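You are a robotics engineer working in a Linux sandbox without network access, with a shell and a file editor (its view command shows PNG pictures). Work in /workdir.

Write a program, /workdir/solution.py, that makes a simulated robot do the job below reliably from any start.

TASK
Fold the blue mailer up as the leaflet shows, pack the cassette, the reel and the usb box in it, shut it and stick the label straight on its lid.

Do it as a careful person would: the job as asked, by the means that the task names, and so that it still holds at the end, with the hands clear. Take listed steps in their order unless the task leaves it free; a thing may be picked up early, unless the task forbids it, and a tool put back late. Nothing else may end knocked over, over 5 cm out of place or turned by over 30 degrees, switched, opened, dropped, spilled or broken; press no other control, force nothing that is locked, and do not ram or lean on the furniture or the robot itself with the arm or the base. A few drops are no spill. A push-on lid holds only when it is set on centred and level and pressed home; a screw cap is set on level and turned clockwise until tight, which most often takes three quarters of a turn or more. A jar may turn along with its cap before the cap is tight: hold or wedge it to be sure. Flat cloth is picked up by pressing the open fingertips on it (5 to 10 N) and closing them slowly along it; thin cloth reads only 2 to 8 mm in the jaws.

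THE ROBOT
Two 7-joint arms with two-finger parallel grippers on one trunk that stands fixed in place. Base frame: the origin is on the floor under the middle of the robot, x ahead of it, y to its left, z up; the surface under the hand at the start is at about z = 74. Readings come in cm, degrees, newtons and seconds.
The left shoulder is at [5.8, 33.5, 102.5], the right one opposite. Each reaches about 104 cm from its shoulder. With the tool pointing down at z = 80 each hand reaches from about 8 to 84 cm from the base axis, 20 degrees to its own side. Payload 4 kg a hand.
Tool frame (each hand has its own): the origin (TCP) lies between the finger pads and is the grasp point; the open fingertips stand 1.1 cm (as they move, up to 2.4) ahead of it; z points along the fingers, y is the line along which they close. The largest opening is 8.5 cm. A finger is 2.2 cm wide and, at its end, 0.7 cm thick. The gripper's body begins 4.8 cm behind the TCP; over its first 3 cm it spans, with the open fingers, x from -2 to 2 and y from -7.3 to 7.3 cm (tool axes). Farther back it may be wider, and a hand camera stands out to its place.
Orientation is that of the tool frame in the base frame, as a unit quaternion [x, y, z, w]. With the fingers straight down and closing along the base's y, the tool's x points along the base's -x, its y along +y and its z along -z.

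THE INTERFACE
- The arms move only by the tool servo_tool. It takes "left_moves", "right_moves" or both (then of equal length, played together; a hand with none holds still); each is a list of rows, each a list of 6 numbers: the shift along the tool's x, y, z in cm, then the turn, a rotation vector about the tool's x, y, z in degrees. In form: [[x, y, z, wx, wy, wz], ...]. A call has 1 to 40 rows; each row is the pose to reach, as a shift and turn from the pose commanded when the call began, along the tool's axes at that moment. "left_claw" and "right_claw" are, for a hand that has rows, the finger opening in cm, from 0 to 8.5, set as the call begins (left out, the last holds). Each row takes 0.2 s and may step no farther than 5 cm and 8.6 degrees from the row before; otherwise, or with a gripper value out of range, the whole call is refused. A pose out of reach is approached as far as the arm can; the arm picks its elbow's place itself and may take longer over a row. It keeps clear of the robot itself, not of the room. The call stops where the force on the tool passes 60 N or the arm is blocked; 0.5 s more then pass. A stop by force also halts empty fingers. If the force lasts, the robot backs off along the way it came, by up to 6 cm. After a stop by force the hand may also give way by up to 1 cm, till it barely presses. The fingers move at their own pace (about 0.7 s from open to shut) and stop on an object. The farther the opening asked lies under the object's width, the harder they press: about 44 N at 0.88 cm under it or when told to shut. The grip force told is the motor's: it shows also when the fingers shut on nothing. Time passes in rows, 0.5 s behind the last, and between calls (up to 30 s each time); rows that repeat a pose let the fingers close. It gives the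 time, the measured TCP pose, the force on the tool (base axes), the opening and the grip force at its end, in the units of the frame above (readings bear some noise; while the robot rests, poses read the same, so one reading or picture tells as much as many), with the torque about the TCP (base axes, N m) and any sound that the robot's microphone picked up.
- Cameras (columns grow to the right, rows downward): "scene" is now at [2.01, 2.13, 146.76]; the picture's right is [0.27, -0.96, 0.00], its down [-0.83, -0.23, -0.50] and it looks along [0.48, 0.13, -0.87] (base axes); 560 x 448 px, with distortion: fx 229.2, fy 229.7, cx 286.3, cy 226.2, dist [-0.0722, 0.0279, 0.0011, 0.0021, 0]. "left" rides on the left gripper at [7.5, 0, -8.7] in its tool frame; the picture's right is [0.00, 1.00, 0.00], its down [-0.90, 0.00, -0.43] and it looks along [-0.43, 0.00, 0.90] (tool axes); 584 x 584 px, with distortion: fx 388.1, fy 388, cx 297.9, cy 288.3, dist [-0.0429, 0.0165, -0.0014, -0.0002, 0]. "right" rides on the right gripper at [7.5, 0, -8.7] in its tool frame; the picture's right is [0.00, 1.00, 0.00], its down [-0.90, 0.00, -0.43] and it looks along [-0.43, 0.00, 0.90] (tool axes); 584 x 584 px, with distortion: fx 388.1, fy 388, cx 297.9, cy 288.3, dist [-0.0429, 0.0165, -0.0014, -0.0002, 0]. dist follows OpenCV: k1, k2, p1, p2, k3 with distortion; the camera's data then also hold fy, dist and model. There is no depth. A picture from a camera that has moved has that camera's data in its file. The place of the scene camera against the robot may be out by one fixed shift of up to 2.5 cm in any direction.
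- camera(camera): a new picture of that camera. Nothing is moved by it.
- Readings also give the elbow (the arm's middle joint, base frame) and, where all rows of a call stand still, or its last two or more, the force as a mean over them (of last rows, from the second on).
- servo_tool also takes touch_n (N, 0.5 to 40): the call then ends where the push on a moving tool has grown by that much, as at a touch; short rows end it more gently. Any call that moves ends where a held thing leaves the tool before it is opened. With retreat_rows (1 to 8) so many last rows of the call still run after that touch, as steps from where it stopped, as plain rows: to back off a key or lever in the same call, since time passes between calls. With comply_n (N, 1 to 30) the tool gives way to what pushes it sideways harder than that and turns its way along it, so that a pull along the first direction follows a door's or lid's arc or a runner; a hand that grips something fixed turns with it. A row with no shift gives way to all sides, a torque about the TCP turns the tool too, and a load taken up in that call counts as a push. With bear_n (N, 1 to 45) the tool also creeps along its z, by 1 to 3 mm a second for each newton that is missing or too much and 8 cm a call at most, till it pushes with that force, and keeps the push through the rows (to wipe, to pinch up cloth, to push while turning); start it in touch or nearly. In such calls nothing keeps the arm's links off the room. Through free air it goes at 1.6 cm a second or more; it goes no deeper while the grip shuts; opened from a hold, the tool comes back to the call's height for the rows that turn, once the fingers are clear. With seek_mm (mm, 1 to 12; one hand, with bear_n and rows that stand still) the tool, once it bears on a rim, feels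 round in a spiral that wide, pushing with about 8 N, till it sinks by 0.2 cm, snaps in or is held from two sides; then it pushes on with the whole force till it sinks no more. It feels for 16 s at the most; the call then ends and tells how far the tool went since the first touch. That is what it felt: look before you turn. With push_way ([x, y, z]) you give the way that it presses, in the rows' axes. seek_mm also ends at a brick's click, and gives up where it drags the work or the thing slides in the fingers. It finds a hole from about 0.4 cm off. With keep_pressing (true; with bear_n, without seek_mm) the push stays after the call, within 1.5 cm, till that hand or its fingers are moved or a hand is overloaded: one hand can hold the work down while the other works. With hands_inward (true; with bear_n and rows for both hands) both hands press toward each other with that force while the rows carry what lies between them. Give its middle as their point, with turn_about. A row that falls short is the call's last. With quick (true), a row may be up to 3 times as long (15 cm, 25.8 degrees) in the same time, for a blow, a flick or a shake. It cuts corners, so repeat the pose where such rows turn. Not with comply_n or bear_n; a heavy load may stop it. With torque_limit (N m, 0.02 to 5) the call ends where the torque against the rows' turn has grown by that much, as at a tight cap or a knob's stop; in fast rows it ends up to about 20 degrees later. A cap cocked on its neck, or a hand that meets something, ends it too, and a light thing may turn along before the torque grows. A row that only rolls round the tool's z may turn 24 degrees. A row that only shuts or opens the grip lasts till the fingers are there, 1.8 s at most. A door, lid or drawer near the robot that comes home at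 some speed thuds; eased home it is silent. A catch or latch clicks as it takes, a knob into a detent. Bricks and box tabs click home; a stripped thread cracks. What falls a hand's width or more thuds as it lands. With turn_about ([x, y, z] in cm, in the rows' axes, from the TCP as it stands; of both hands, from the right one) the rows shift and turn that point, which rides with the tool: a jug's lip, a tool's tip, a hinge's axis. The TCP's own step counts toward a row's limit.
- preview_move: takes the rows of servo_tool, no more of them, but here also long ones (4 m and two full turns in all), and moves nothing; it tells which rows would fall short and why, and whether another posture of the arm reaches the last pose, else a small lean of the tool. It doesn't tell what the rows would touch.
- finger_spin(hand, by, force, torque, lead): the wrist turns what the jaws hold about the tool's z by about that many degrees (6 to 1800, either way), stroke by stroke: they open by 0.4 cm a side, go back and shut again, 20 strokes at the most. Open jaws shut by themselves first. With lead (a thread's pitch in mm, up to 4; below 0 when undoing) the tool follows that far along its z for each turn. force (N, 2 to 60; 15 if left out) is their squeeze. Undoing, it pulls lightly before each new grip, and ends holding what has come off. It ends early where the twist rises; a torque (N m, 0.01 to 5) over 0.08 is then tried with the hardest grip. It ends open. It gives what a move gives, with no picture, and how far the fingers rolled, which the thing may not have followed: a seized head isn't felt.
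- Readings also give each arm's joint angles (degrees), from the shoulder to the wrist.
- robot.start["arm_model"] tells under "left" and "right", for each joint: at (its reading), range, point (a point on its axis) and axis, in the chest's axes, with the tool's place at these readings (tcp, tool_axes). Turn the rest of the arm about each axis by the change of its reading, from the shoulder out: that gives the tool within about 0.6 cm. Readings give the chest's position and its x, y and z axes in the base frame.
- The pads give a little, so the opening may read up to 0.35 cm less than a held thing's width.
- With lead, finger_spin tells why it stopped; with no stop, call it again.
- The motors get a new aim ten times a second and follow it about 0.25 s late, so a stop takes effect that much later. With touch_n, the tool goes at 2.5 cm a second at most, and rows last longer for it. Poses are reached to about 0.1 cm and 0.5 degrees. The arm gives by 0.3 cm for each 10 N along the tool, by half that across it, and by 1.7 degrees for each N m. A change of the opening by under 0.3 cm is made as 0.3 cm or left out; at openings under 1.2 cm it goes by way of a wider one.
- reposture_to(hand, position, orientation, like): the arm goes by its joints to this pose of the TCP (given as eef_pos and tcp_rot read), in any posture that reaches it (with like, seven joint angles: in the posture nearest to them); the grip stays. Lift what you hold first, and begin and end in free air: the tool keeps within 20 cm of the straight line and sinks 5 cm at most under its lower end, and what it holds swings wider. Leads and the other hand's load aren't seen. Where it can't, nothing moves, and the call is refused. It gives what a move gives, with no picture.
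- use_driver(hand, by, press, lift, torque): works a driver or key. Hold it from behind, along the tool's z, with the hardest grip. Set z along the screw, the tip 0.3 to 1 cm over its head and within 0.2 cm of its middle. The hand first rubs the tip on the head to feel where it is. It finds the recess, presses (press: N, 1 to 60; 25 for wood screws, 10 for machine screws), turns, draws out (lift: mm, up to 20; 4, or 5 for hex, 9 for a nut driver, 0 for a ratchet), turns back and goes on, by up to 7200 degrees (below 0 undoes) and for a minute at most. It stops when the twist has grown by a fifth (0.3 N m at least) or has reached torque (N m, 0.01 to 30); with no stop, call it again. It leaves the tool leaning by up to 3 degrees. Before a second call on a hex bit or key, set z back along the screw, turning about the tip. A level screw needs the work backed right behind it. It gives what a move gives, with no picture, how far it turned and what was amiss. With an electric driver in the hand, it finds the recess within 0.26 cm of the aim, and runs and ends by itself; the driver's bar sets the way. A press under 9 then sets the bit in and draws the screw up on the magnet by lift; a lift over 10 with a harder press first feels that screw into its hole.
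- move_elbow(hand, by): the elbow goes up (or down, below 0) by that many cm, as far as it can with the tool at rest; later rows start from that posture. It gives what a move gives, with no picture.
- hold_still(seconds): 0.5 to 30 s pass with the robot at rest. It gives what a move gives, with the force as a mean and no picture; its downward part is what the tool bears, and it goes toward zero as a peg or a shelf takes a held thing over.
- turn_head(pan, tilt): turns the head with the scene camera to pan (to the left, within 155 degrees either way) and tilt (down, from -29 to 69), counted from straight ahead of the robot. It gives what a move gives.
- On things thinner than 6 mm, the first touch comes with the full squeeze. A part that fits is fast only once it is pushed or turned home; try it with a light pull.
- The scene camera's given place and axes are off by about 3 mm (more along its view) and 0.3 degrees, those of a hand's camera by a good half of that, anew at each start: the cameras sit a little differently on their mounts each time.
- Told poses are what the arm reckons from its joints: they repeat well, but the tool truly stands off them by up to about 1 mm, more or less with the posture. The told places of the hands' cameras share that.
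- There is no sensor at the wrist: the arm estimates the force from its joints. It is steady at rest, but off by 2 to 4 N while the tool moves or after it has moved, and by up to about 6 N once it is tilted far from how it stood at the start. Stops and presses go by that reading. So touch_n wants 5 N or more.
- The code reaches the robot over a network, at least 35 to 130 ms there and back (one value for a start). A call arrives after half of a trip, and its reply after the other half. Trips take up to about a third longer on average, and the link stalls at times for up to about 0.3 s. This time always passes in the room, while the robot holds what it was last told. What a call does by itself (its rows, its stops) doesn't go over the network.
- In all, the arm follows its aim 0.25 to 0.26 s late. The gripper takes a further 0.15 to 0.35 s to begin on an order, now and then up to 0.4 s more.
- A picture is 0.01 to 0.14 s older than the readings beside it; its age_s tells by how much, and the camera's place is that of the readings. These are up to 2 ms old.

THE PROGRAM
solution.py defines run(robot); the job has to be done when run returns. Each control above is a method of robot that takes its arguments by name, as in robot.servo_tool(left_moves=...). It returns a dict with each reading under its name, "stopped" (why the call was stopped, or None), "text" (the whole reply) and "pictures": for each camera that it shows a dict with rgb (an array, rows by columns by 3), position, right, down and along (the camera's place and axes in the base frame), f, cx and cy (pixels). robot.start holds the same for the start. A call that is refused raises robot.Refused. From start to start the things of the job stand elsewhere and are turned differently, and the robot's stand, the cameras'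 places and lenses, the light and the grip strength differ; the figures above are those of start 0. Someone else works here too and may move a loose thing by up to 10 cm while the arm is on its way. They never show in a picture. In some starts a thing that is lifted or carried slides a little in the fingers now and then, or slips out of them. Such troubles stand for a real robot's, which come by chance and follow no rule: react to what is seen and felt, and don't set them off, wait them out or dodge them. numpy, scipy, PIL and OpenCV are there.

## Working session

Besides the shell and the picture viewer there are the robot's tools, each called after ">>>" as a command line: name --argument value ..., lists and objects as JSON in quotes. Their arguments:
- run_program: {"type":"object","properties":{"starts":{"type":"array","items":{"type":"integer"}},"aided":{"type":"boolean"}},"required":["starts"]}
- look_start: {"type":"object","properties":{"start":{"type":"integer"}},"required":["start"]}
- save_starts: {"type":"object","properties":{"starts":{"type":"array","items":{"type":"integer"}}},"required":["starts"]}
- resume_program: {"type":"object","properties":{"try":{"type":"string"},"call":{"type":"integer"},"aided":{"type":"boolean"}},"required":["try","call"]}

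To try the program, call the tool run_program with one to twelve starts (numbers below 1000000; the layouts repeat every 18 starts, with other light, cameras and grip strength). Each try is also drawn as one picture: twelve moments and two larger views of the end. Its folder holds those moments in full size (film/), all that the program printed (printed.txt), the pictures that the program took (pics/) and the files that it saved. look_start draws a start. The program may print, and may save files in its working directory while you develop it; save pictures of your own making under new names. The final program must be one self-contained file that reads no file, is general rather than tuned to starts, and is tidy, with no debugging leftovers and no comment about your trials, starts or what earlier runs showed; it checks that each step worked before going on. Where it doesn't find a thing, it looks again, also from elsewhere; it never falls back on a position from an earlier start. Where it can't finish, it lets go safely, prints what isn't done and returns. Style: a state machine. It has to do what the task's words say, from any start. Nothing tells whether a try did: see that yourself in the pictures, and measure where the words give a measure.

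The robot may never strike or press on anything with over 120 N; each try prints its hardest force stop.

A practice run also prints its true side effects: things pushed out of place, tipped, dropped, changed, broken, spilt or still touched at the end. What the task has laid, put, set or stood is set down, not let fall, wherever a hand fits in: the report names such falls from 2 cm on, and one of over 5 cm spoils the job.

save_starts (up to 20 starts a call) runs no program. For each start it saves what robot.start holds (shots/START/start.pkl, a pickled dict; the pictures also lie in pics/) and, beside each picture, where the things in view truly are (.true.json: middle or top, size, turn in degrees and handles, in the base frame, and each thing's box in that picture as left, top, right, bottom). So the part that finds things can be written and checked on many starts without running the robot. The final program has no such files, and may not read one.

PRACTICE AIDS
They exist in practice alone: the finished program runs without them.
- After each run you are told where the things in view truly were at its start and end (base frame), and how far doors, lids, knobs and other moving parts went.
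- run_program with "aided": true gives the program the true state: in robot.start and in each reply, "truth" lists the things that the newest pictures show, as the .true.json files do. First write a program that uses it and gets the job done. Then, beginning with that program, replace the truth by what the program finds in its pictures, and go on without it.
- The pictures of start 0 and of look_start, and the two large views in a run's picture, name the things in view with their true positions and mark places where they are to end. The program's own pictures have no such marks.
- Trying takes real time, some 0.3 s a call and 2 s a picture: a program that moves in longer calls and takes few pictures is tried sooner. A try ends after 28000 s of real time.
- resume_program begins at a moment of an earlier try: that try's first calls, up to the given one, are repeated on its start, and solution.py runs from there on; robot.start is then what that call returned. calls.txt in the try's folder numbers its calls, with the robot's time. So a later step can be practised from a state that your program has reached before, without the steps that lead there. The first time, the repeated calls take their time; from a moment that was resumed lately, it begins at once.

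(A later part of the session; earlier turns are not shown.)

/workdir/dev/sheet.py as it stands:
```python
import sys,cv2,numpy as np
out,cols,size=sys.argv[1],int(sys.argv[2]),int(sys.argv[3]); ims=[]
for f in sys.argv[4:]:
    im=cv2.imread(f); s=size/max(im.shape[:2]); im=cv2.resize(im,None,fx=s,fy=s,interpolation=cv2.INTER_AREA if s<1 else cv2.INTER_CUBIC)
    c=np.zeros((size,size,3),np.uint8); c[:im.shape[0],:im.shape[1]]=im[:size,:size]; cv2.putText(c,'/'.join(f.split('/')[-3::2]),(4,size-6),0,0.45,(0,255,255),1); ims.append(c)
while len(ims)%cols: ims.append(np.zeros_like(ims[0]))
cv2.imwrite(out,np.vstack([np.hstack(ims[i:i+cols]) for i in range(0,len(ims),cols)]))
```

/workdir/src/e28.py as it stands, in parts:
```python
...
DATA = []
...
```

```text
truly, at the end (base frame, cm): blue mailer middle [54.8, -6.3, 74.2], turned -65.0 degrees; cassette middle [42.6, -36.1, 74.8], turned 32.0 degrees; blue mailer inside top [55.1, -6.1, 74.3], turned -65.0 degrees; reel middle [75.8, -31.2, 74.8], turned 153.0 degrees; usb box middle [67.6, -42.3, 74.8], turned 164.0 degrees; label middle [44.6, 27.4, 81.5], turned -71.0 degrees; label feeder middle [48.2, 28.6, 77.7], turned -71.0 degrees; blue mailer left inner wall middle [46.4, 11.6, 74.2], turned to 0.0 degrees (shut 90.0, open 0.0); blue mailer left wall top middle [47.9, 8.4, 74.2], turned to 0.0 degrees (shut 90.0, open 0.0); blue mailer left outer wall middle [49.4, 5.1, 74.2], turned to -0.0 degrees (shut 90.0, open 0.0); leaflet middle [70.0, 37.6, 87.3], turned -82.0 degrees; blue mailer left back ear middle [57.8, 7.9, 74.2], turned to -0.0 degrees (shut 90.0, open 0.0); blue mailer right front ear middle [51.7, -20.4, 74.2], turned to -0.0 degrees (shut 90.0, open 0.0); blue mailer left front ear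 middle [42.0, 0.4, 74.2], turned to -0.0 degrees (shut 90.0, open 0.0); blue mailer left lid wing middle [66.3, 10.8, 74.2], turned to -0.0 degrees (shut 90.0, open 0.0); blue mailer right inner wall middle [63.2, -24.1, 74.2], turned to 0.0 degrees (shut 90.0, open 0.0)
truly, parts that move: blue mailer left front ear turns from 90 (shut) to 0 (open) degrees: -0 at the start, -0 to -0 on the way, -0 at the end; blue mailer left wall top turns from 90 (shut) to 0 (open) degrees: 0 at the start, 0 to 0 on the way, 0 at the end; blue mailer left outer wall turns from 90 (shut) to 0 (open) degrees: -0 at the start, -0 to -0 on the way, -0 at the end; blue mailer left inner wall turns from 90 (shut) to 0 (open) degrees: 0 at the start, 0 to 0 on the way, 0 at the end; blue mailer front wall turns from 90 (shut) to 0 (open) degrees: -0 at the start, -0 to -0 on the way, -0 at the end; blue mailer right inner wall turns from 90 (shut) to 0 (open) degrees: 0 at the start, 0 to 0 on the way, 0 at the end; blue mailer left back ear turns from 90 (shut) to 0 (open) degrees: -0 at the start, -0 to -0 on the way, -0 at the end; blue mailer right wall top turns from 90 (shut) to 0 (open) degrees: 0 at the start, 0 to 0 on the way, 0 at the end
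[-47.1, 52.8, -75.2, 68.9, 50.4, 91.4, -17.3]
[13.2, 6.6, 15.4, 93.3, -1.8, 80.4, 132.4] [-51.8, 45.9, -107.6, 91.2, 44.5, 101.8, 78.5]
left 180 None [33.8, 36.8, 0.2, 65.8, -1.9, 69.1, 146.9]
left -90 None [44.2, 40.6, 21.4, 60.0, -16.9, 73.7, 65.1]
right 180 None [-7.0, 61.8, -93.5, 73.6, 66.8, 93.1, 110.3]
right 90 None [-3.6, 54.9, -78.6, 68.5, 55.8, 85.4, 27.3]

start 24: the program ran to its end; ended at 34 s after 22 calls; force stops 0; side effects: none; picture: runs/045_start24/film.png
truly, at the start (base frame, cm): blue mailer middle [45.4, 0.3, 74.1], turned -85.0 degrees; cassette middle [76.5, -14.8, 74.8], turned -70.0 degrees; blue mailer inside top [45.8, 0.3, 74.3], turned -85.0 degrees; reel middle [45.3, -29.3, 74.8], turned -78.0 degrees; usb box middle [64.8, -19.9, 74.8], turned 152.0 degrees; label middle [50.0, 43.0, 81.5], turned -73.0 degrees; blue mailer right inner wall middle [47.2, -19.3, 74.1], turned to 0.0 degrees (shut 90.0, open 0.0); blue mailer left inner wall middle [43.5, 19.9, 74.1], turned to 0.0 degrees (shut 90.0, open 0.0); blue mailer left wall top middle [43.8, 16.4, 74.1], turned to 0.0 degrees (shut 90.0, open 0.0); blue mailer right wall top middle [46.9, -15.8, 74.1], turned to 0.0 degrees (shut 90.0, open 0.0); blue mailer left back ear middle [53.0, 12.6, 74.1], turned to 0.0 degrees (shut 90.0, open 0.0); blue mailer left outer wall middle [44.2, 12.8, 74.1], turned to -0.0 degrees (shut 90.0, open 0.0); blue mailer right back ear middle [55.2, -10.3, 74.1], turned to 0.0 degrees (shut 90.0, open 0.0); blue mailer right outer wall middle [46.6, -12.3, 74.1], turned to -0.0 degrees (shut 90.0, open 0.0); blue mailer left lid wing middle [61.9, 12.5, 74.1], turned to 0.0 degrees (shut 90.0, open 0.0); blue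 mailer left front ear middle [35.5, 10.9, 74.1], turned to -0.0 degrees (shut 90.0, open 0.0)
truly, at the end (base frame, cm): blue mailer middle [45.4, 0.3, 74.1], turned -85.0 degrees; cassette middle [76.5, -14.8, 74.8], turned -70.0 degrees; blue mailer inside top [45.8, 0.3, 74.3], turned -85.0 degrees; reel middle [45.3, -29.3, 74.8], turned -78.0 degrees; usb box middle [64.8, -19.9, 74.8], turned 152.0 degrees; label middle [50.0, 43.0, 81.5], turned -73.0 degrees; label feeder middle [53.6, 44.1, 77.7], turned -73.0 degrees; leaflet middle [73.1, 55.0, 87.3], turned -90.0 degrees; blue mailer left inner wall middle [43.5, 19.9, 74.1], turned to 0.0 degrees (shut 90.0, open 0.0); blue mailer right inner wall middle [47.2, -19.3, 74.1], turned to 0.0 degrees (shut 90.0, open 0.0); blue mailer right wall top middle [46.9, -15.8, 74.1], turned to 0.0 degrees (shut 90.0, open 0.0); blue mailer left wall top middle [43.8, 16.4, 74.1], turned to 0.0 degrees (shut 90.0, open 0.0); blue mailer right outer wall middle [46.6, -12.3, 74.1], turned to -0.0 degrees (shut 90.0, open 0.0); blue mailer right front ear middle [37.7, -12.0, 74.1], turned to -0.0 degrees (shut 90.0, open 0.0); blue mailer left outer wall middle [44.2, 12.8, 74.1], turned to -0.0 degrees (shut 90.0, open 0.0); blue mailer left back ear middle [53.0, 12.6, 74.1], turned to 0.0 degrees (shut 90.0, open 0.0)
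truly, parts that move: blue mailer right inner wall turns from 90 (shut) to 0 (open) degrees: 0 at the start, 0 to 0 on the way, 0 at the end; blue mailer left inner wall turns from 90 (shut) to 0 (open) degrees: 0 at the start, 0 to 0 on the way, 0 at the end; blue mailer left wall top turns from 90 (shut) to 0 (open) degrees: 0 at the start, 0 to 0 on the way, 0 at the end; blue mailer right wall top turns from 90 (shut) to 0 (open) degrees: 0 at the start, 0 to 0 on the way, 0 at the end; blue mailer left back ear turns from 90 (shut) to 0 (open) degrees: 0 at the start, 0 to 0 on the way, 0 at the end; blue mailer left outer wall turns from 90 (shut) to 0 (open) degrees: -0 at the start, -0 to -0 on the way, -0 at the end; blue mailer right back ear turns from 90 (shut) to 0 (open) degrees: 0 at the start, 0 to 0 on the way, 0 at the end; blue mailer right outer wall turns from 90 (shut) to 0 (open) degrees: -0 at the start, -0 to -0 on the way, -0 at the end
[-28.6, 40.2, -60.2, 79.8, 34.7, 79.6, 148.4]
[-23.9, 8.5, -27.5, 92.1, 3.8, 80.5, 126.2] [-46.1, 13.0, -56.9, 91.6, 11.1, 81.2, 118.0]
left 180 None [9.2, 29.0, -40.4, 87.5, 20.9, 62.4, 126.7]
left -90 None [23.4, 27.4, -18.7, 83.4, 8.6, 62.1, 47.0]
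right 180 None [2.4, 36.5, -59.0, 85.4, 34.7, 68.3, 115.1]
right 90 None [15.7, 31.4, -35.1, 81.1, 19.4, 64.7, 37.5]

start 25: the program ran to its end; ended at 35 s after 22 calls; force stops 0; side effects: none; picture: runs/045_start25/film.png
truly, at the start (base frame, cm): blue mailer middle [61.6, -4.5, 74.2], turned 36.0 degrees; cassette middle [49.4, -28.2, 74.8], turned 18.0 degrees; blue mailer inside top [61.4, -4.2, 74.3], turned 36.0 degrees; reel middle [69.2, -34.5, 74.8], turned -132.0 degrees; usb box middle [80.3, -18.3, 74.8], turned -13.0 degrees; label middle [53.3, 37.5, 81.5], turned -90.0 degrees; blue mailer tuck flap middle [46.5, 16.7, 74.1], turned to 0.0 degrees (shut 90.0, open 0.0); blue mailer lid middle [51.3, 9.9, 74.2], turned to -0.0 degrees (shut 90.0, open 0.0); blue mailer left lid wing middle [42.7, 3.7, 74.2], turned to -0.0 degrees (shut 90.0, open 0.0); blue mailer left inner wall middle [45.6, -15.9, 74.2], turned to -0.0 degrees (shut 90.0, open 0.0); blue mailer left wall top middle [48.4, -13.9, 74.2], turned to -0.0 degrees (shut 90.0, open 0.0); blue mailer left front ear middle [57.3, -18.3, 74.2], turned to -0.0 degrees (shut 90.0, open 0.0); blue mailer left outer wall middle [51.3, -11.8, 74.2], turned to 0.0 degrees (shut 90.0, open 0.0); blue mailer back wall middle [56.4, 2.8, 74.2], turned to -0.0 degrees (shut 90.0, open 0.0); blue mailer left back ear middle [47.1, -4.0, 74.2], turned to -0.0 degrees (shut 90.0, open 0.0); blue mailer right lid wing middle [60.0, 16.1, 74.2], turned to -0.0 degrees (shut 90.0, open 0.0)
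truly, at the end (base frame, cm): blue mailer middle [61.6, -4.5, 74.2], turned 36.0 degrees; cassette middle [49.4, -28.2, 74.8], turned 18.0 degrees; blue mailer inside top [61.4, -4.2, 74.3], turned 36.0 degrees; reel middle [69.2, -34.5, 74.8], turned -132.0 degrees; usb box middle [80.3, -18.3, 74.8], turned -13.0 degrees; label middle [53.3, 37.5, 81.5], turned -90.0 degrees; label feeder middle [57.1, 37.5, 77.7], turned -90.0 degrees; blue mailer tuck flap middle [46.5, 16.7, 74.1], turned to 0.0 degrees (shut 90.0, open 0.0); blue mailer right lid wing middle [60.0, 16.1, 74.2], turned to -0.0 degrees (shut 90.0, open 0.0); leaflet middle [78.1, 50.0, 87.3], turned -90.0 degrees; blue mailer left inner wall middle [45.6, -15.9, 74.2], turned to -0.0 degrees (shut 90.0, open 0.0); blue mailer lid middle [51.3, 9.9, 74.2], turned to -0.0 degrees (shut 90.0, open 0.0); blue mailer left wall top middle [48.4, -13.9, 74.2], turned to -0.0 degrees (shut 90.0, open 0.0); blue mailer left front ear middle [57.3, -18.3, 74.2], turned to -0.0 degrees (shut 90.0, open 0.0); blue mailer left outer wall middle [51.3, -11.8, 74.2], turned to 0.0 degrees (shut 90.0, open 0.0); blue mailer right back ear middle [65.9, 9.3, 74.2], turned to -0.0 degrees (shut 90.0, open 0.0)
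truly, parts that move: blue mailer tuck flap turns from 90 (shut) to 0 (open) degrees: 0 at the start, 0 to 0 on the way, 0 at the end; blue mailer lid turns from 90 (shut) to 0 (open) degrees: -0 at the start, -0 to -0 on the way, -0 at the end; blue mailer left lid wing turns from 90 (shut) to 0 (open) degrees: -0 at the start, -0 to -0 on the way, -0 at the end; blue mailer left inner wall turns from 90 (shut) to 0 (open) degrees: -0 at the start, -0 to -0 on the way, -0 at the end; blue mailer left wall top turns from 90 (shut) to 0 (open) degrees: -0 at the start, -0 to -0 on the way, -0 at the end; blue mailer left front ear turns from 90 (shut) to 0 (open) degrees: -0 at the start, -0 to -0 on the way, -0 at the end; blue mailer left outer wall turns from 90 (shut) to 0 (open) degrees: 0 at the start, 0 to 0 on the way, 0 at the end; blue mailer back wall turns from 90 (shut) to 0 (open) degrees: -0 at the start, -0 to -0 on the way, -0 at the end
[-33.6, 31.9, -73.9, 81.7, 30.5, 88.7, 141.6]
[-7.3, 7.0, -7.9, 92.8, 0.9, 80.1, 129.2] [-51.9, 16.6, -67.3, 91.4, 15.3, 82.4, 113.3]
left 180 None [18.7, 34.1, -22.0, 73.7, 11.8, 66.1, 139.7]
left -90 None [30.7, 35.1, -1.9, 68.4, -0.7, 68.3, 58.0]
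right 180 None [1.5, 45.4, -61.9, 72.8, 41.3, 75.5, 120.0]
right 90 None [11.4, 40.8, -41.2, 67.6, 26.6, 71.9, 40.4]

start 26: the program ran to its end; ended at 37 s after 22 calls; force stops 0; side effects: none; picture: runs/045_start26/film.png
truly, at the start (base frame, cm): blue mailer middle [36.6, -1.2, 74.1], turned -123.0 degrees; cassette middle [36.4, -25.2, 74.8], turned 143.0 degrees; blue mailer inside top [36.9, -1.4, 74.3], turned -123.0 degrees; reel middle [51.7, -11.4, 75.1], turned -133.0 degrees; usb box middle [64.9, -14.7, 75.0], turned 138.0 degrees; label middle [29.2, 46.1, 81.5], turned -103.0 degrees; blue mailer right lid wing middle [45.7, -19.6, 74.1], turned to 0.0 degrees (shut 90.0, open 0.0); blue mailer right back ear middle [37.8, -15.6, 74.1], turned to 0.0 degrees (shut 90.0, open 0.0); blue mailer left inner wall middle [47.2, 15.4, 74.1], turned to 0.0 degrees (shut 90.0, open 0.0); blue mailer left wall top middle [45.3, 12.5, 74.1], turned to -0.0 degrees (shut 90.0, open 0.0); blue mailer left front ear middle [35.4, 13.3, 74.1], turned to -0.0 degrees (shut 90.0, open 0.0); blue mailer lid middle [51.4, -10.7, 74.1], turned to -0.0 degrees (shut 90.0, open 0.0); blue mailer left outer wall middle [43.4, 9.4, 74.1], turned to -0.0 degrees (shut 90.0, open 0.0); blue mailer back wall middle [44.1, -6.0, 74.1], turned to -0.0 degrees (shut 90.0, open 0.0); blue mailer right outer wall middle [29.8, -11.8, 74.1], turned to -0.0 degrees (shut 90.0, open 0.0); blue mailer right wall top middle [27.9, -14.8, 74.1], turned to -0.0 degrees (shut 90.0, open 0.0)
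truly, at the end (base frame, cm): blue mailer middle [36.6, -1.2, 74.1], turned -123.0 degrees; cassette middle [36.4, -25.2, 74.8], turned 143.0 degrees; blue mailer inside top [36.9, -1.4, 74.3], turned -123.0 degrees; reel middle [51.7, -11.4, 75.1], turned -133.0 degrees; usb box middle [64.9, -14.7, 75.0], turned 138.0 degrees; label middle [29.2, 46.1, 81.5], turned -103.0 degrees; label feeder middle [32.9, 45.2, 77.7], turned -103.0 degrees; blue mailer right lid wing middle [45.7, -19.6, 74.1], turned to 0.0 degrees (shut 90.0, open 0.0); leaflet middle [58.9, 48.3, 87.3], turned -88.0 degrees; blue mailer right back ear middle [37.8, -15.6, 74.1], turned to 0.0 degrees (shut 90.0, open 0.0); blue mailer right inner wall middle [26.0, -17.8, 74.1], turned to -0.0 degrees (shut 90.0, open 0.0); blue mailer right wall top middle [27.9, -14.8, 74.1], turned to -0.0 degrees (shut 90.0, open 0.0); blue mailer lid middle [51.4, -10.7, 74.1], turned to -0.0 degrees (shut 90.0, open 0.0); blue mailer tuck flap middle [58.5, -15.2, 74.1], turned to -0.0 degrees (shut 90.0, open 0.0); blue mailer right outer wall middle [29.8, -11.8, 74.1], turned to -0.0 degrees (shut 90.0, open 0.0); blue mailer left front ear middle [35.4, 13.3, 74.1], turned to -0.0 degrees (shut 90.0, open 0.0)
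truly, parts that move: blue mailer right lid wing turns from 90 (shut) to 0 (open) degrees: 0 at the start, 0 to 0 on the way, 0 at the end; blue mailer right back ear turns from 90 (shut) to 0 (open) degrees: 0 at the start, 0 to 0 on the way, 0 at the end; blue mailer left inner wall turns from 90 (shut) to 0 (open) degrees: 0 at the start, 0 to 0 on the way, 0 at the end; blue mailer left wall top turns from 90 (shut) to 0 (open) degrees: -0 at the start, -0 to -0 on the way, -0 at the end; blue mailer left front ear turns from 90 (shut) to 0 (open) degrees: -0 at the start, -0 to -0 on the way, -0 at the end; blue mailer lid turns from 90 (shut) to 0 (open) degrees: -0 at the start, -0 to -0 on the way, -0 at the end; blue mailer left outer wall turns from 90 (shut) to 0 (open) degrees: -0 at the start, -0 to -0 on the way, -0 at the end; blue mailer back wall turns from 90 (shut) to 0 (open) degrees: -0 at the start, -0 to -0 on the way, -0 at the end
[-18.6, 19.0, -56.3, 87.5, 15.9, 82.0, 141.5]
[-9.5, 7.1, -10.6, 92.7, 1.4, 80.2, 128.6] [-36.2, 10.1, -42.7, 92.0, 6.8, 80.4, 122.9]
left 180 None [25.5, 21.6, -31.6, 95.5, 14.8, 58.1, 118.4]
left -90 None [39.7, 21.8, -12.1, 91.2, 6.2, 59.2, 36.5]
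right 180 None [-3.4, 19.2, -55.6, 105.0, 19.7, 56.6, 120.8]
right 90 None [14.0, 16.9, -33.1, 101.2, 11.1, 56.6, 39.4]

start 27: the program ran to its end; ended at 33 s after 22 calls; force stops 0; side effects: none; picture: runs/045_start27/film.png
truly, at the start (base frame, cm): blue mailer middle [54.5, 2.5, 74.1], turned -79.0 degrees; cassette middle [50.2, -31.7, 74.8], turned -97.0 degrees; blue mailer inside top [54.9, 2.6, 74.3], turned -79.0 degrees; reel middle [59.3, -26.7, 74.8], turned -89.0 degrees; usb box middle [71.5, -25.0, 74.8], turned 121.0 degrees; label middle [44.3, 35.6, 81.5], turned -83.0 degrees; blue mailer left outer wall middle [52.1, 14.8, 74.1], turned to -0.0 degrees (shut 90.0, open 0.0); blue mailer left wall top middle [51.4, 18.4, 74.1], turned to 0.0 degrees (shut 90.0, open 0.0); blue mailer left inner wall middle [50.7, 21.8, 74.1], turned to 0.0 degrees (shut 90.0, open 0.0); blue mailer left back ear middle [60.9, 15.5, 74.1], turned to 0.0 degrees (shut 90.0, open 0.0); blue mailer left front ear middle [43.7, 12.0, 74.1], turned to -0.0 degrees (shut 90.0, open 0.0); label feeder middle [48.1, 36.1, 77.7], turned -83.0 degrees; blue mailer right inner wall middle [58.4, -16.8, 74.1], turned to 0.0 degrees (shut 90.0, open 0.0); blue mailer right front ear middle [48.2, -10.5, 74.1], turned to -0.0 degrees (shut 90.0, open 0.0); blue mailer back wall middle [63.3, 4.2, 74.1], turned to -0.0 degrees (shut 90.0, open 0.0); blue mailer front wall middle [45.8, 0.7, 74.1], turned to 0.0 degrees (shut 90.0, open 0.0)
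truly, at the end (base frame, cm): blue mailer middle [54.5, 2.5, 74.1], turned -79.0 degrees; cassette middle [50.2, -31.7, 74.8], turned -97.0 degrees; blue mailer inside top [54.9, 2.6, 74.3], turned -79.0 degrees; reel middle [59.3, -26.7, 74.8], turned -89.0 degrees; usb box middle [71.5, -25.0, 74.8], turned 121.0 degrees; label middle [44.3, 35.6, 81.5], turned -83.0 degrees; label feeder middle [48.1, 36.1, 77.7], turned -83.0 degrees; blue mailer left inner wall middle [50.7, 21.8, 74.1], turned to 0.0 degrees (shut 90.0, open 0.0); blue mailer left wall top middle [51.4, 18.4, 74.1], turned to 0.0 degrees (shut 90.0, open 0.0); blue mailer left outer wall middle [52.1, 14.8, 74.1], turned to -0.0 degrees (shut 90.0, open 0.0); blue mailer left front ear middle [43.7, 12.0, 74.1], turned to -0.0 degrees (shut 90.0, open 0.0); blue mailer left back ear middle [60.9, 15.5, 74.1], turned to 0.0 degrees (shut 90.0, open 0.0); leaflet middle [71.4, 48.1, 87.3], turned -84.0 degrees; blue mailer right inner wall middle [58.4, -16.8, 74.1], turned to 0.0 degrees (shut 90.0, open 0.0); blue mailer right front ear middle [48.2, -10.5, 74.1], turned to -0.0 degrees (shut 90.0, open 0.0); blue mailer right wall top middle [57.7, -13.4, 74.1], turned to 0.0 degrees (shut 90.0, open 0.0)
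truly, parts that move: blue mailer left outer wall turns from 90 (shut) to 0 (open) degrees: -0 at the start, -0 to -0 on the way, -0 at the end; blue mailer left wall top turns from 90 (shut) to 0 (open) degrees: 0 at the start, 0 to 0 on the way, 0 at the end; blue mailer left inner wall turns from 90 (shut) to 0 (open) degrees: 0 at the start, 0 to 0 on the way, 0 at the end; blue mailer left back ear turns from 90 (shut) to 0 (open) degrees: 0 at the start, 0 to 0 on the way, 0 at the end; blue mailer left front ear turns from 90 (shut) to 0 (open) degrees: -0 at the start, -0 to -0 on the way, -0 at the end; blue mailer right inner wall turns from 90 (shut) to 0 (open) degrees: 0 at the start, 0 to 0 on the way, 0 at the end; blue mailer right front ear turns from 90 (shut) to 0 (open) degrees: -0 at the start, -0 to -0 on the way, -0 at the end; blue mailer back wall turns from 90 (shut) to 0 (open) degrees: -0 at the start, -0 to -0 on the way, -0 at the end
[-25.6, 27.1, -53.8, 90.4, 22.5, 74.0, 148.5]
[-27.7, 8.6, -32.0, 92.2, 4.5, 80.3, 125.2] [-37.8, 10.4, -44.9, 92.0, 7.3, 80.4, 122.1]
left 180 None [4.8, 37.6, -41.2, 74.1, 24.6, 68.7, 134.4]
left -90 None [17.2, 36.0, -19.5, 68.9, 10.3, 68.5, 54.5]
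right 180 None [11.6, 44.5, -48.0, 65.0, 33.2, 74.8, 125.1]
right 90 None [20.9, 42.6, -28.8, 59.3, 19.4, 73.7, 44.2]

start 28: the program ran to its end; ended at 39 s after 23 calls; force stops 0; side effects: none; picture: runs/045_start28/film.png
truly, at the start (base frame, cm): blue mailer middle [54.4, -15.6, 74.2], turned 53.0 degrees; cassette middle [61.9, -43.5, 74.8], turned -20.0 degrees; blue mailer inside top [54.1, -15.3, 74.3], turned 53.0 degrees; reel middle [71.4, -43.6, 74.8], turned 105.0 degrees; usb box middle [73.5, -30.3, 74.8], turned -144.0 degrees; label middle [43.4, 19.9, 81.5], turned -90.0 degrees; blue mailer tuck flap middle [33.6, -0.1, 74.1], turned to 0.0 degrees (shut 90.0, open 0.0); blue mailer lid middle [40.3, -5.0, 74.2], turned to -0.0 degrees (shut 90.0, open 0.0); blue mailer right lid wing middle [46.6, 3.5, 74.2], turned to -0.0 degrees (shut 90.0, open 0.0); blue mailer left inner wall middle [42.7, -31.4, 74.2], turned to -0.0 degrees (shut 90.0, open 0.0); blue mailer left lid wing middle [34.0, -13.5, 74.1], turned to -0.0 degrees (shut 90.0, open 0.0); blue mailer back wall middle [47.3, -10.2, 74.2], turned to 0.0 degrees (shut 90.0, open 0.0); blue mailer left wall top middle [44.8, -28.6, 74.2], turned to -0.0 degrees (shut 90.0, open 0.0); blue mailer right back ear middle [54.3, -1.1, 74.2], turned to -0.0 degrees (shut 90.0, open 0.0); blue mailer left front ear middle [54.6, -30.0, 74.2], turned to 0.0 degrees (shut 90.0, open 0.0); label feeder middle [47.2, 19.9, 77.7], turned -90.0 degrees
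truly, at the end (base frame, cm): blue mailer middle [54.4, -15.6, 74.2], turned 53.0 degrees; cassette middle [61.9, -43.5, 74.8], turned -20.0 degrees; blue mailer inside top [54.1, -15.3, 74.3], turned 53.0 degrees; reel middle [71.4, -43.6, 74.8], turned 105.0 degrees; usb box middle [73.5, -30.3, 74.8], turned -144.0 degrees; label middle [43.4, 19.9, 81.5], turned -90.0 degrees; label feeder middle [47.2, 19.9, 77.7], turned -90.0 degrees; blue mailer right lid wing middle [46.6, 3.5, 74.2], turned to -0.0 degrees (shut 90.0, open 0.0); blue mailer left inner wall middle [42.7, -31.4, 74.2], turned to -0.0 degrees (shut 90.0, open 0.0); blue mailer left wall top middle [44.8, -28.6, 74.2], turned to -0.0 degrees (shut 90.0, open 0.0); blue mailer left outer wall middle [46.9, -25.7, 74.2], turned to 0.0 degrees (shut 90.0, open 0.0); blue mailer tuck flap middle [33.6, -0.1, 74.1], turned to 0.0 degrees (shut 90.0, open 0.0); blue mailer left front ear middle [54.6, -30.0, 74.2], turned to 0.0 degrees (shut 90.0, open 0.0); blue mailer left back ear middle [40.6, -19.6, 74.2], turned to -0.0 degrees (shut 90.0, open 0.0); blue mailer right back ear middle [54.3, -1.1, 74.2], turned to -0.0 degrees (shut 90.0, open 0.0); blue mailer lid middle [40.3, -5.0, 74.2], turned to -0.0 degrees (shut 90.0, open 0.0)
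truly, parts that move: blue mailer tuck flap turns from 90 (shut) to 0 (open) degrees: 0 at the start, 0 to 0 on the way, 0 at the end; blue mailer lid turns from 90 (shut) to 0 (open) degrees: -0 at the start, -0 to -0 on the way, -0 at the end; blue mailer right lid wing turns from 90 (shut) to 0 (open) degrees: -0 at the start, -0 to -0 on the way, -0 at the end; blue mailer left inner wall turns from 90 (shut) to 0 (open) degrees: -0 at the start, -0 to -0 on the way, -0 at the end; blue mailer left lid wing turns from 90 (shut) to 0 (open) degrees: -0 at the start, -0 to -0 on the way, -0 at the end; blue mailer back wall turns from 90 (shut) to 0 (open) degrees: 0 at the start, 0 to 0 on the way, 0 at the end; blue mailer left wall top turns from 90 (shut) to 0 (open) degrees: -0 at the start, -0 to -0 on the way, -0 at the end; blue mailer right back ear turns from 90 (shut) to 0 (open) degrees: -0 at the start, -0 to -0 on the way, -0 at the end
[-63.0, 27.4, -70.8, 90.3, 26.4, 80.9, -9.9]
[18.5, 6.5, 21.4, 93.6, -2.5, 80.2, 133.3] [-52.8, 44.8, -106.5, 91.2, 43.2, 100.4, 79.8]
left 180 None [49.3, 33.9, 3.8, 71.0, -2.0, 66.8, 134.3]
left -90 None [58.8, 37.7, 23.3, 65.6, -15.4, 71.0, 53.1]
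right 180 None [-24.7, 57.0, -102.1, 98.3, 59.8, 88.4, 101.1]
right 90 None [-23.1, 42.8, -83.1, 94.5, 45.8, 73.8, 24.3]

start 29: the program ran to its end; ended at 37 s after 23 calls; force stops 0; side effects: none; picture: runs/045_start29/film.png
truly, at the start (base frame, cm): blue mailer middle [60.9, -9.7, 74.2], turned 35.0 degrees; cassette middle [71.8, -36.8, 74.8], turned -22.0 degrees; blue mailer inside top [60.7, -9.3, 74.3], turned 35.0 degrees; reel middle [48.7, -39.1, 74.8], turned 164.0 degrees; usb box middle [62.4, -34.0, 74.8], turned 66.0 degrees; label middle [47.1, 27.3, 81.5], turned -93.0 degrees; blue mailer right lid wing middle [59.5, 10.9, 74.2], turned to -0.0 degrees (shut 90.0, open 0.0); blue mailer tuck flap middle [46.0, 11.6, 74.1], turned to 0.0 degrees (shut 90.0, open 0.0); label feeder middle [50.8, 27.1, 77.7], turned -93.0 degrees; blue mailer lid middle [50.8, 4.8, 74.2], turned to -0.0 degrees (shut 90.0, open 0.0); blue mailer back wall middle [55.8, -2.4, 74.2], turned to -0.0 degrees (shut 90.0, open 0.0); blue mailer right back ear middle [65.3, 4.1, 74.2], turned to -0.0 degrees (shut 90.0, open 0.0); blue mailer left lid wing middle [42.1, -1.3, 74.2], turned to -0.0 degrees (shut 90.0, open 0.0); blue mailer left back ear middle [46.5, -9.1, 74.2], turned to -0.0 degrees (shut 90.0, open 0.0); blue mailer right outer wall middle [71.2, -2.4, 74.2], turned to 0.0 degrees (shut 90.0, open 0.0); blue mailer right wall top middle [74.2, -0.4, 74.2], turned to -0.0 degrees (shut 90.0, open 0.0)
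truly, at the end (base frame, cm): blue mailer middle [60.9, -9.7, 74.2], turned 35.0 degrees; cassette middle [71.8, -36.8, 74.8], turned -22.0 degrees; blue mailer inside top [60.7, -9.3, 74.3], turned 35.0 degrees; reel middle [48.7, -39.1, 74.8], turned 164.0 degrees; usb box middle [62.4, -34.0, 74.8], turned 66.0 degrees; label middle [47.1, 27.3, 81.5], turned -93.0 degrees; label feeder middle [50.8, 27.1, 77.7], turned -93.0 degrees; blue mailer tuck flap middle [46.0, 11.6, 74.1], turned to 0.0 degrees (shut 90.0, open 0.0); blue mailer right lid wing middle [59.5, 10.9, 74.2], turned to -0.0 degrees (shut 90.0, open 0.0); blue mailer left inner wall middle [44.8, -21.0, 74.2], turned to -0.0 degrees (shut 90.0, open 0.0); blue mailer lid middle [50.8, 4.8, 74.2], turned to -0.0 degrees (shut 90.0, open 0.0); leaflet middle [70.2, 38.5, 87.3], turned -90.0 degrees; blue mailer left wall top middle [47.7, -19.0, 74.2], turned to -0.0 degrees (shut 90.0, open 0.0); blue mailer left front ear middle [56.5, -23.4, 74.2], turned to -0.0 degrees (shut 90.0, open 0.0); blue mailer left outer wall middle [50.6, -16.9, 74.2], turned to 0.0 degrees (shut 90.0, open 0.0); blue mailer left lid wing middle [42.1, -1.3, 74.2], turned to -0.0 degrees (shut 90.0, open 0.0)
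truly, parts that move: blue mailer right lid wing turns from 90 (shut) to 0 (open) degrees: -0 at the start, -0 to -0 on the way, -0 at the end; blue mailer tuck flap turns from 90 (shut) to 0 (open) degrees: 0 at the start, 0 to 0 on the way, 0 at the end; blue mailer lid turns from 90 (shut) to 0 (open) degrees: -0 at the start, -0 to -0 on the way, -0 at the end; blue mailer back wall turns from 90 (shut) to 0 (open) degrees: -0 at the start, -0 to -0 on the way, -0 at the end; blue mailer right back ear turns from 90 (shut) to 0 (open) degrees: -0 at the start, -0 to -0 on the way, -0 at the end; blue mailer left lid wing turns from 90 (shut) to 0 (open) degrees: -0 at the start, -0 to -0 on the way, -0 at the end; blue mailer left back ear turns from 90 (shut) to 0 (open) degrees: -0 at the start, -0 to -0 on the way, -0 at the end; blue mailer right outer wall turns from 90 (shut) to 0 (open) degrees: 0 at the start, 0 to 0 on the way, 0 at the end
[-56.2, 24.3, -60.6, 90.2, 21.8, 78.1, -6.7]
[-16.0, 7.7, -18.2, 92.3, 2.3, 80.4, 127.7] [-55.4, 38.6, -100.1, 91.4, 38.1, 95.0, 86.6]
left 180 None [20.1, 39.1, -31.6, 67.5, 20.4, 70.1, 130.0]
left -90 None [31.6, 39.1, -9.8, 61.6, 5.5, 71.3, 49.9]
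right 180 None [-10.6, 55.4, -86.8, 79.2, 58.6, 85.6, 111.3]
right 90 None [-5.2, 47.6, -69.3, 74.0, 45.6, 78.1, 30.4]
```

```bash
cd /workdir
ls runs/045_start18 runs/045_start18/pics | tr '\n' ' '; python3 dev/sheet.py pics/s.png 4 480 $(for s in 18 19 20 21 22 23 24 25 26 27 28 29; do ls runs/045_start$s/pics/*scene.png | tail -1; done)
python3 dev/sheet.py pics/s2.png 6 320 $(for s in 18 20 22 26; do ls runs/045_start$s/pics/*t.png | grep -v 000_ | sed -n '2,3p;5,8p'; done)
```

```text
runs/045_start18: calls.txt data.pkl film film.png pics printed.txt solution.py  runs/045_start18/pics: 000_left.json 000_left.png 000_right.json 000_right.png 000_scene.json 000_scene.png 003_scene.json 003_scene.png 005_left.json 005_left.png 008_left.json 008_left.png 012_right.json 012_right.png 014_right.json 014_right.png 018_right.json 018_right.png 020_right.json 020_right.png 023_right.json 023_right.png 026_left.json 026_left.png 
```

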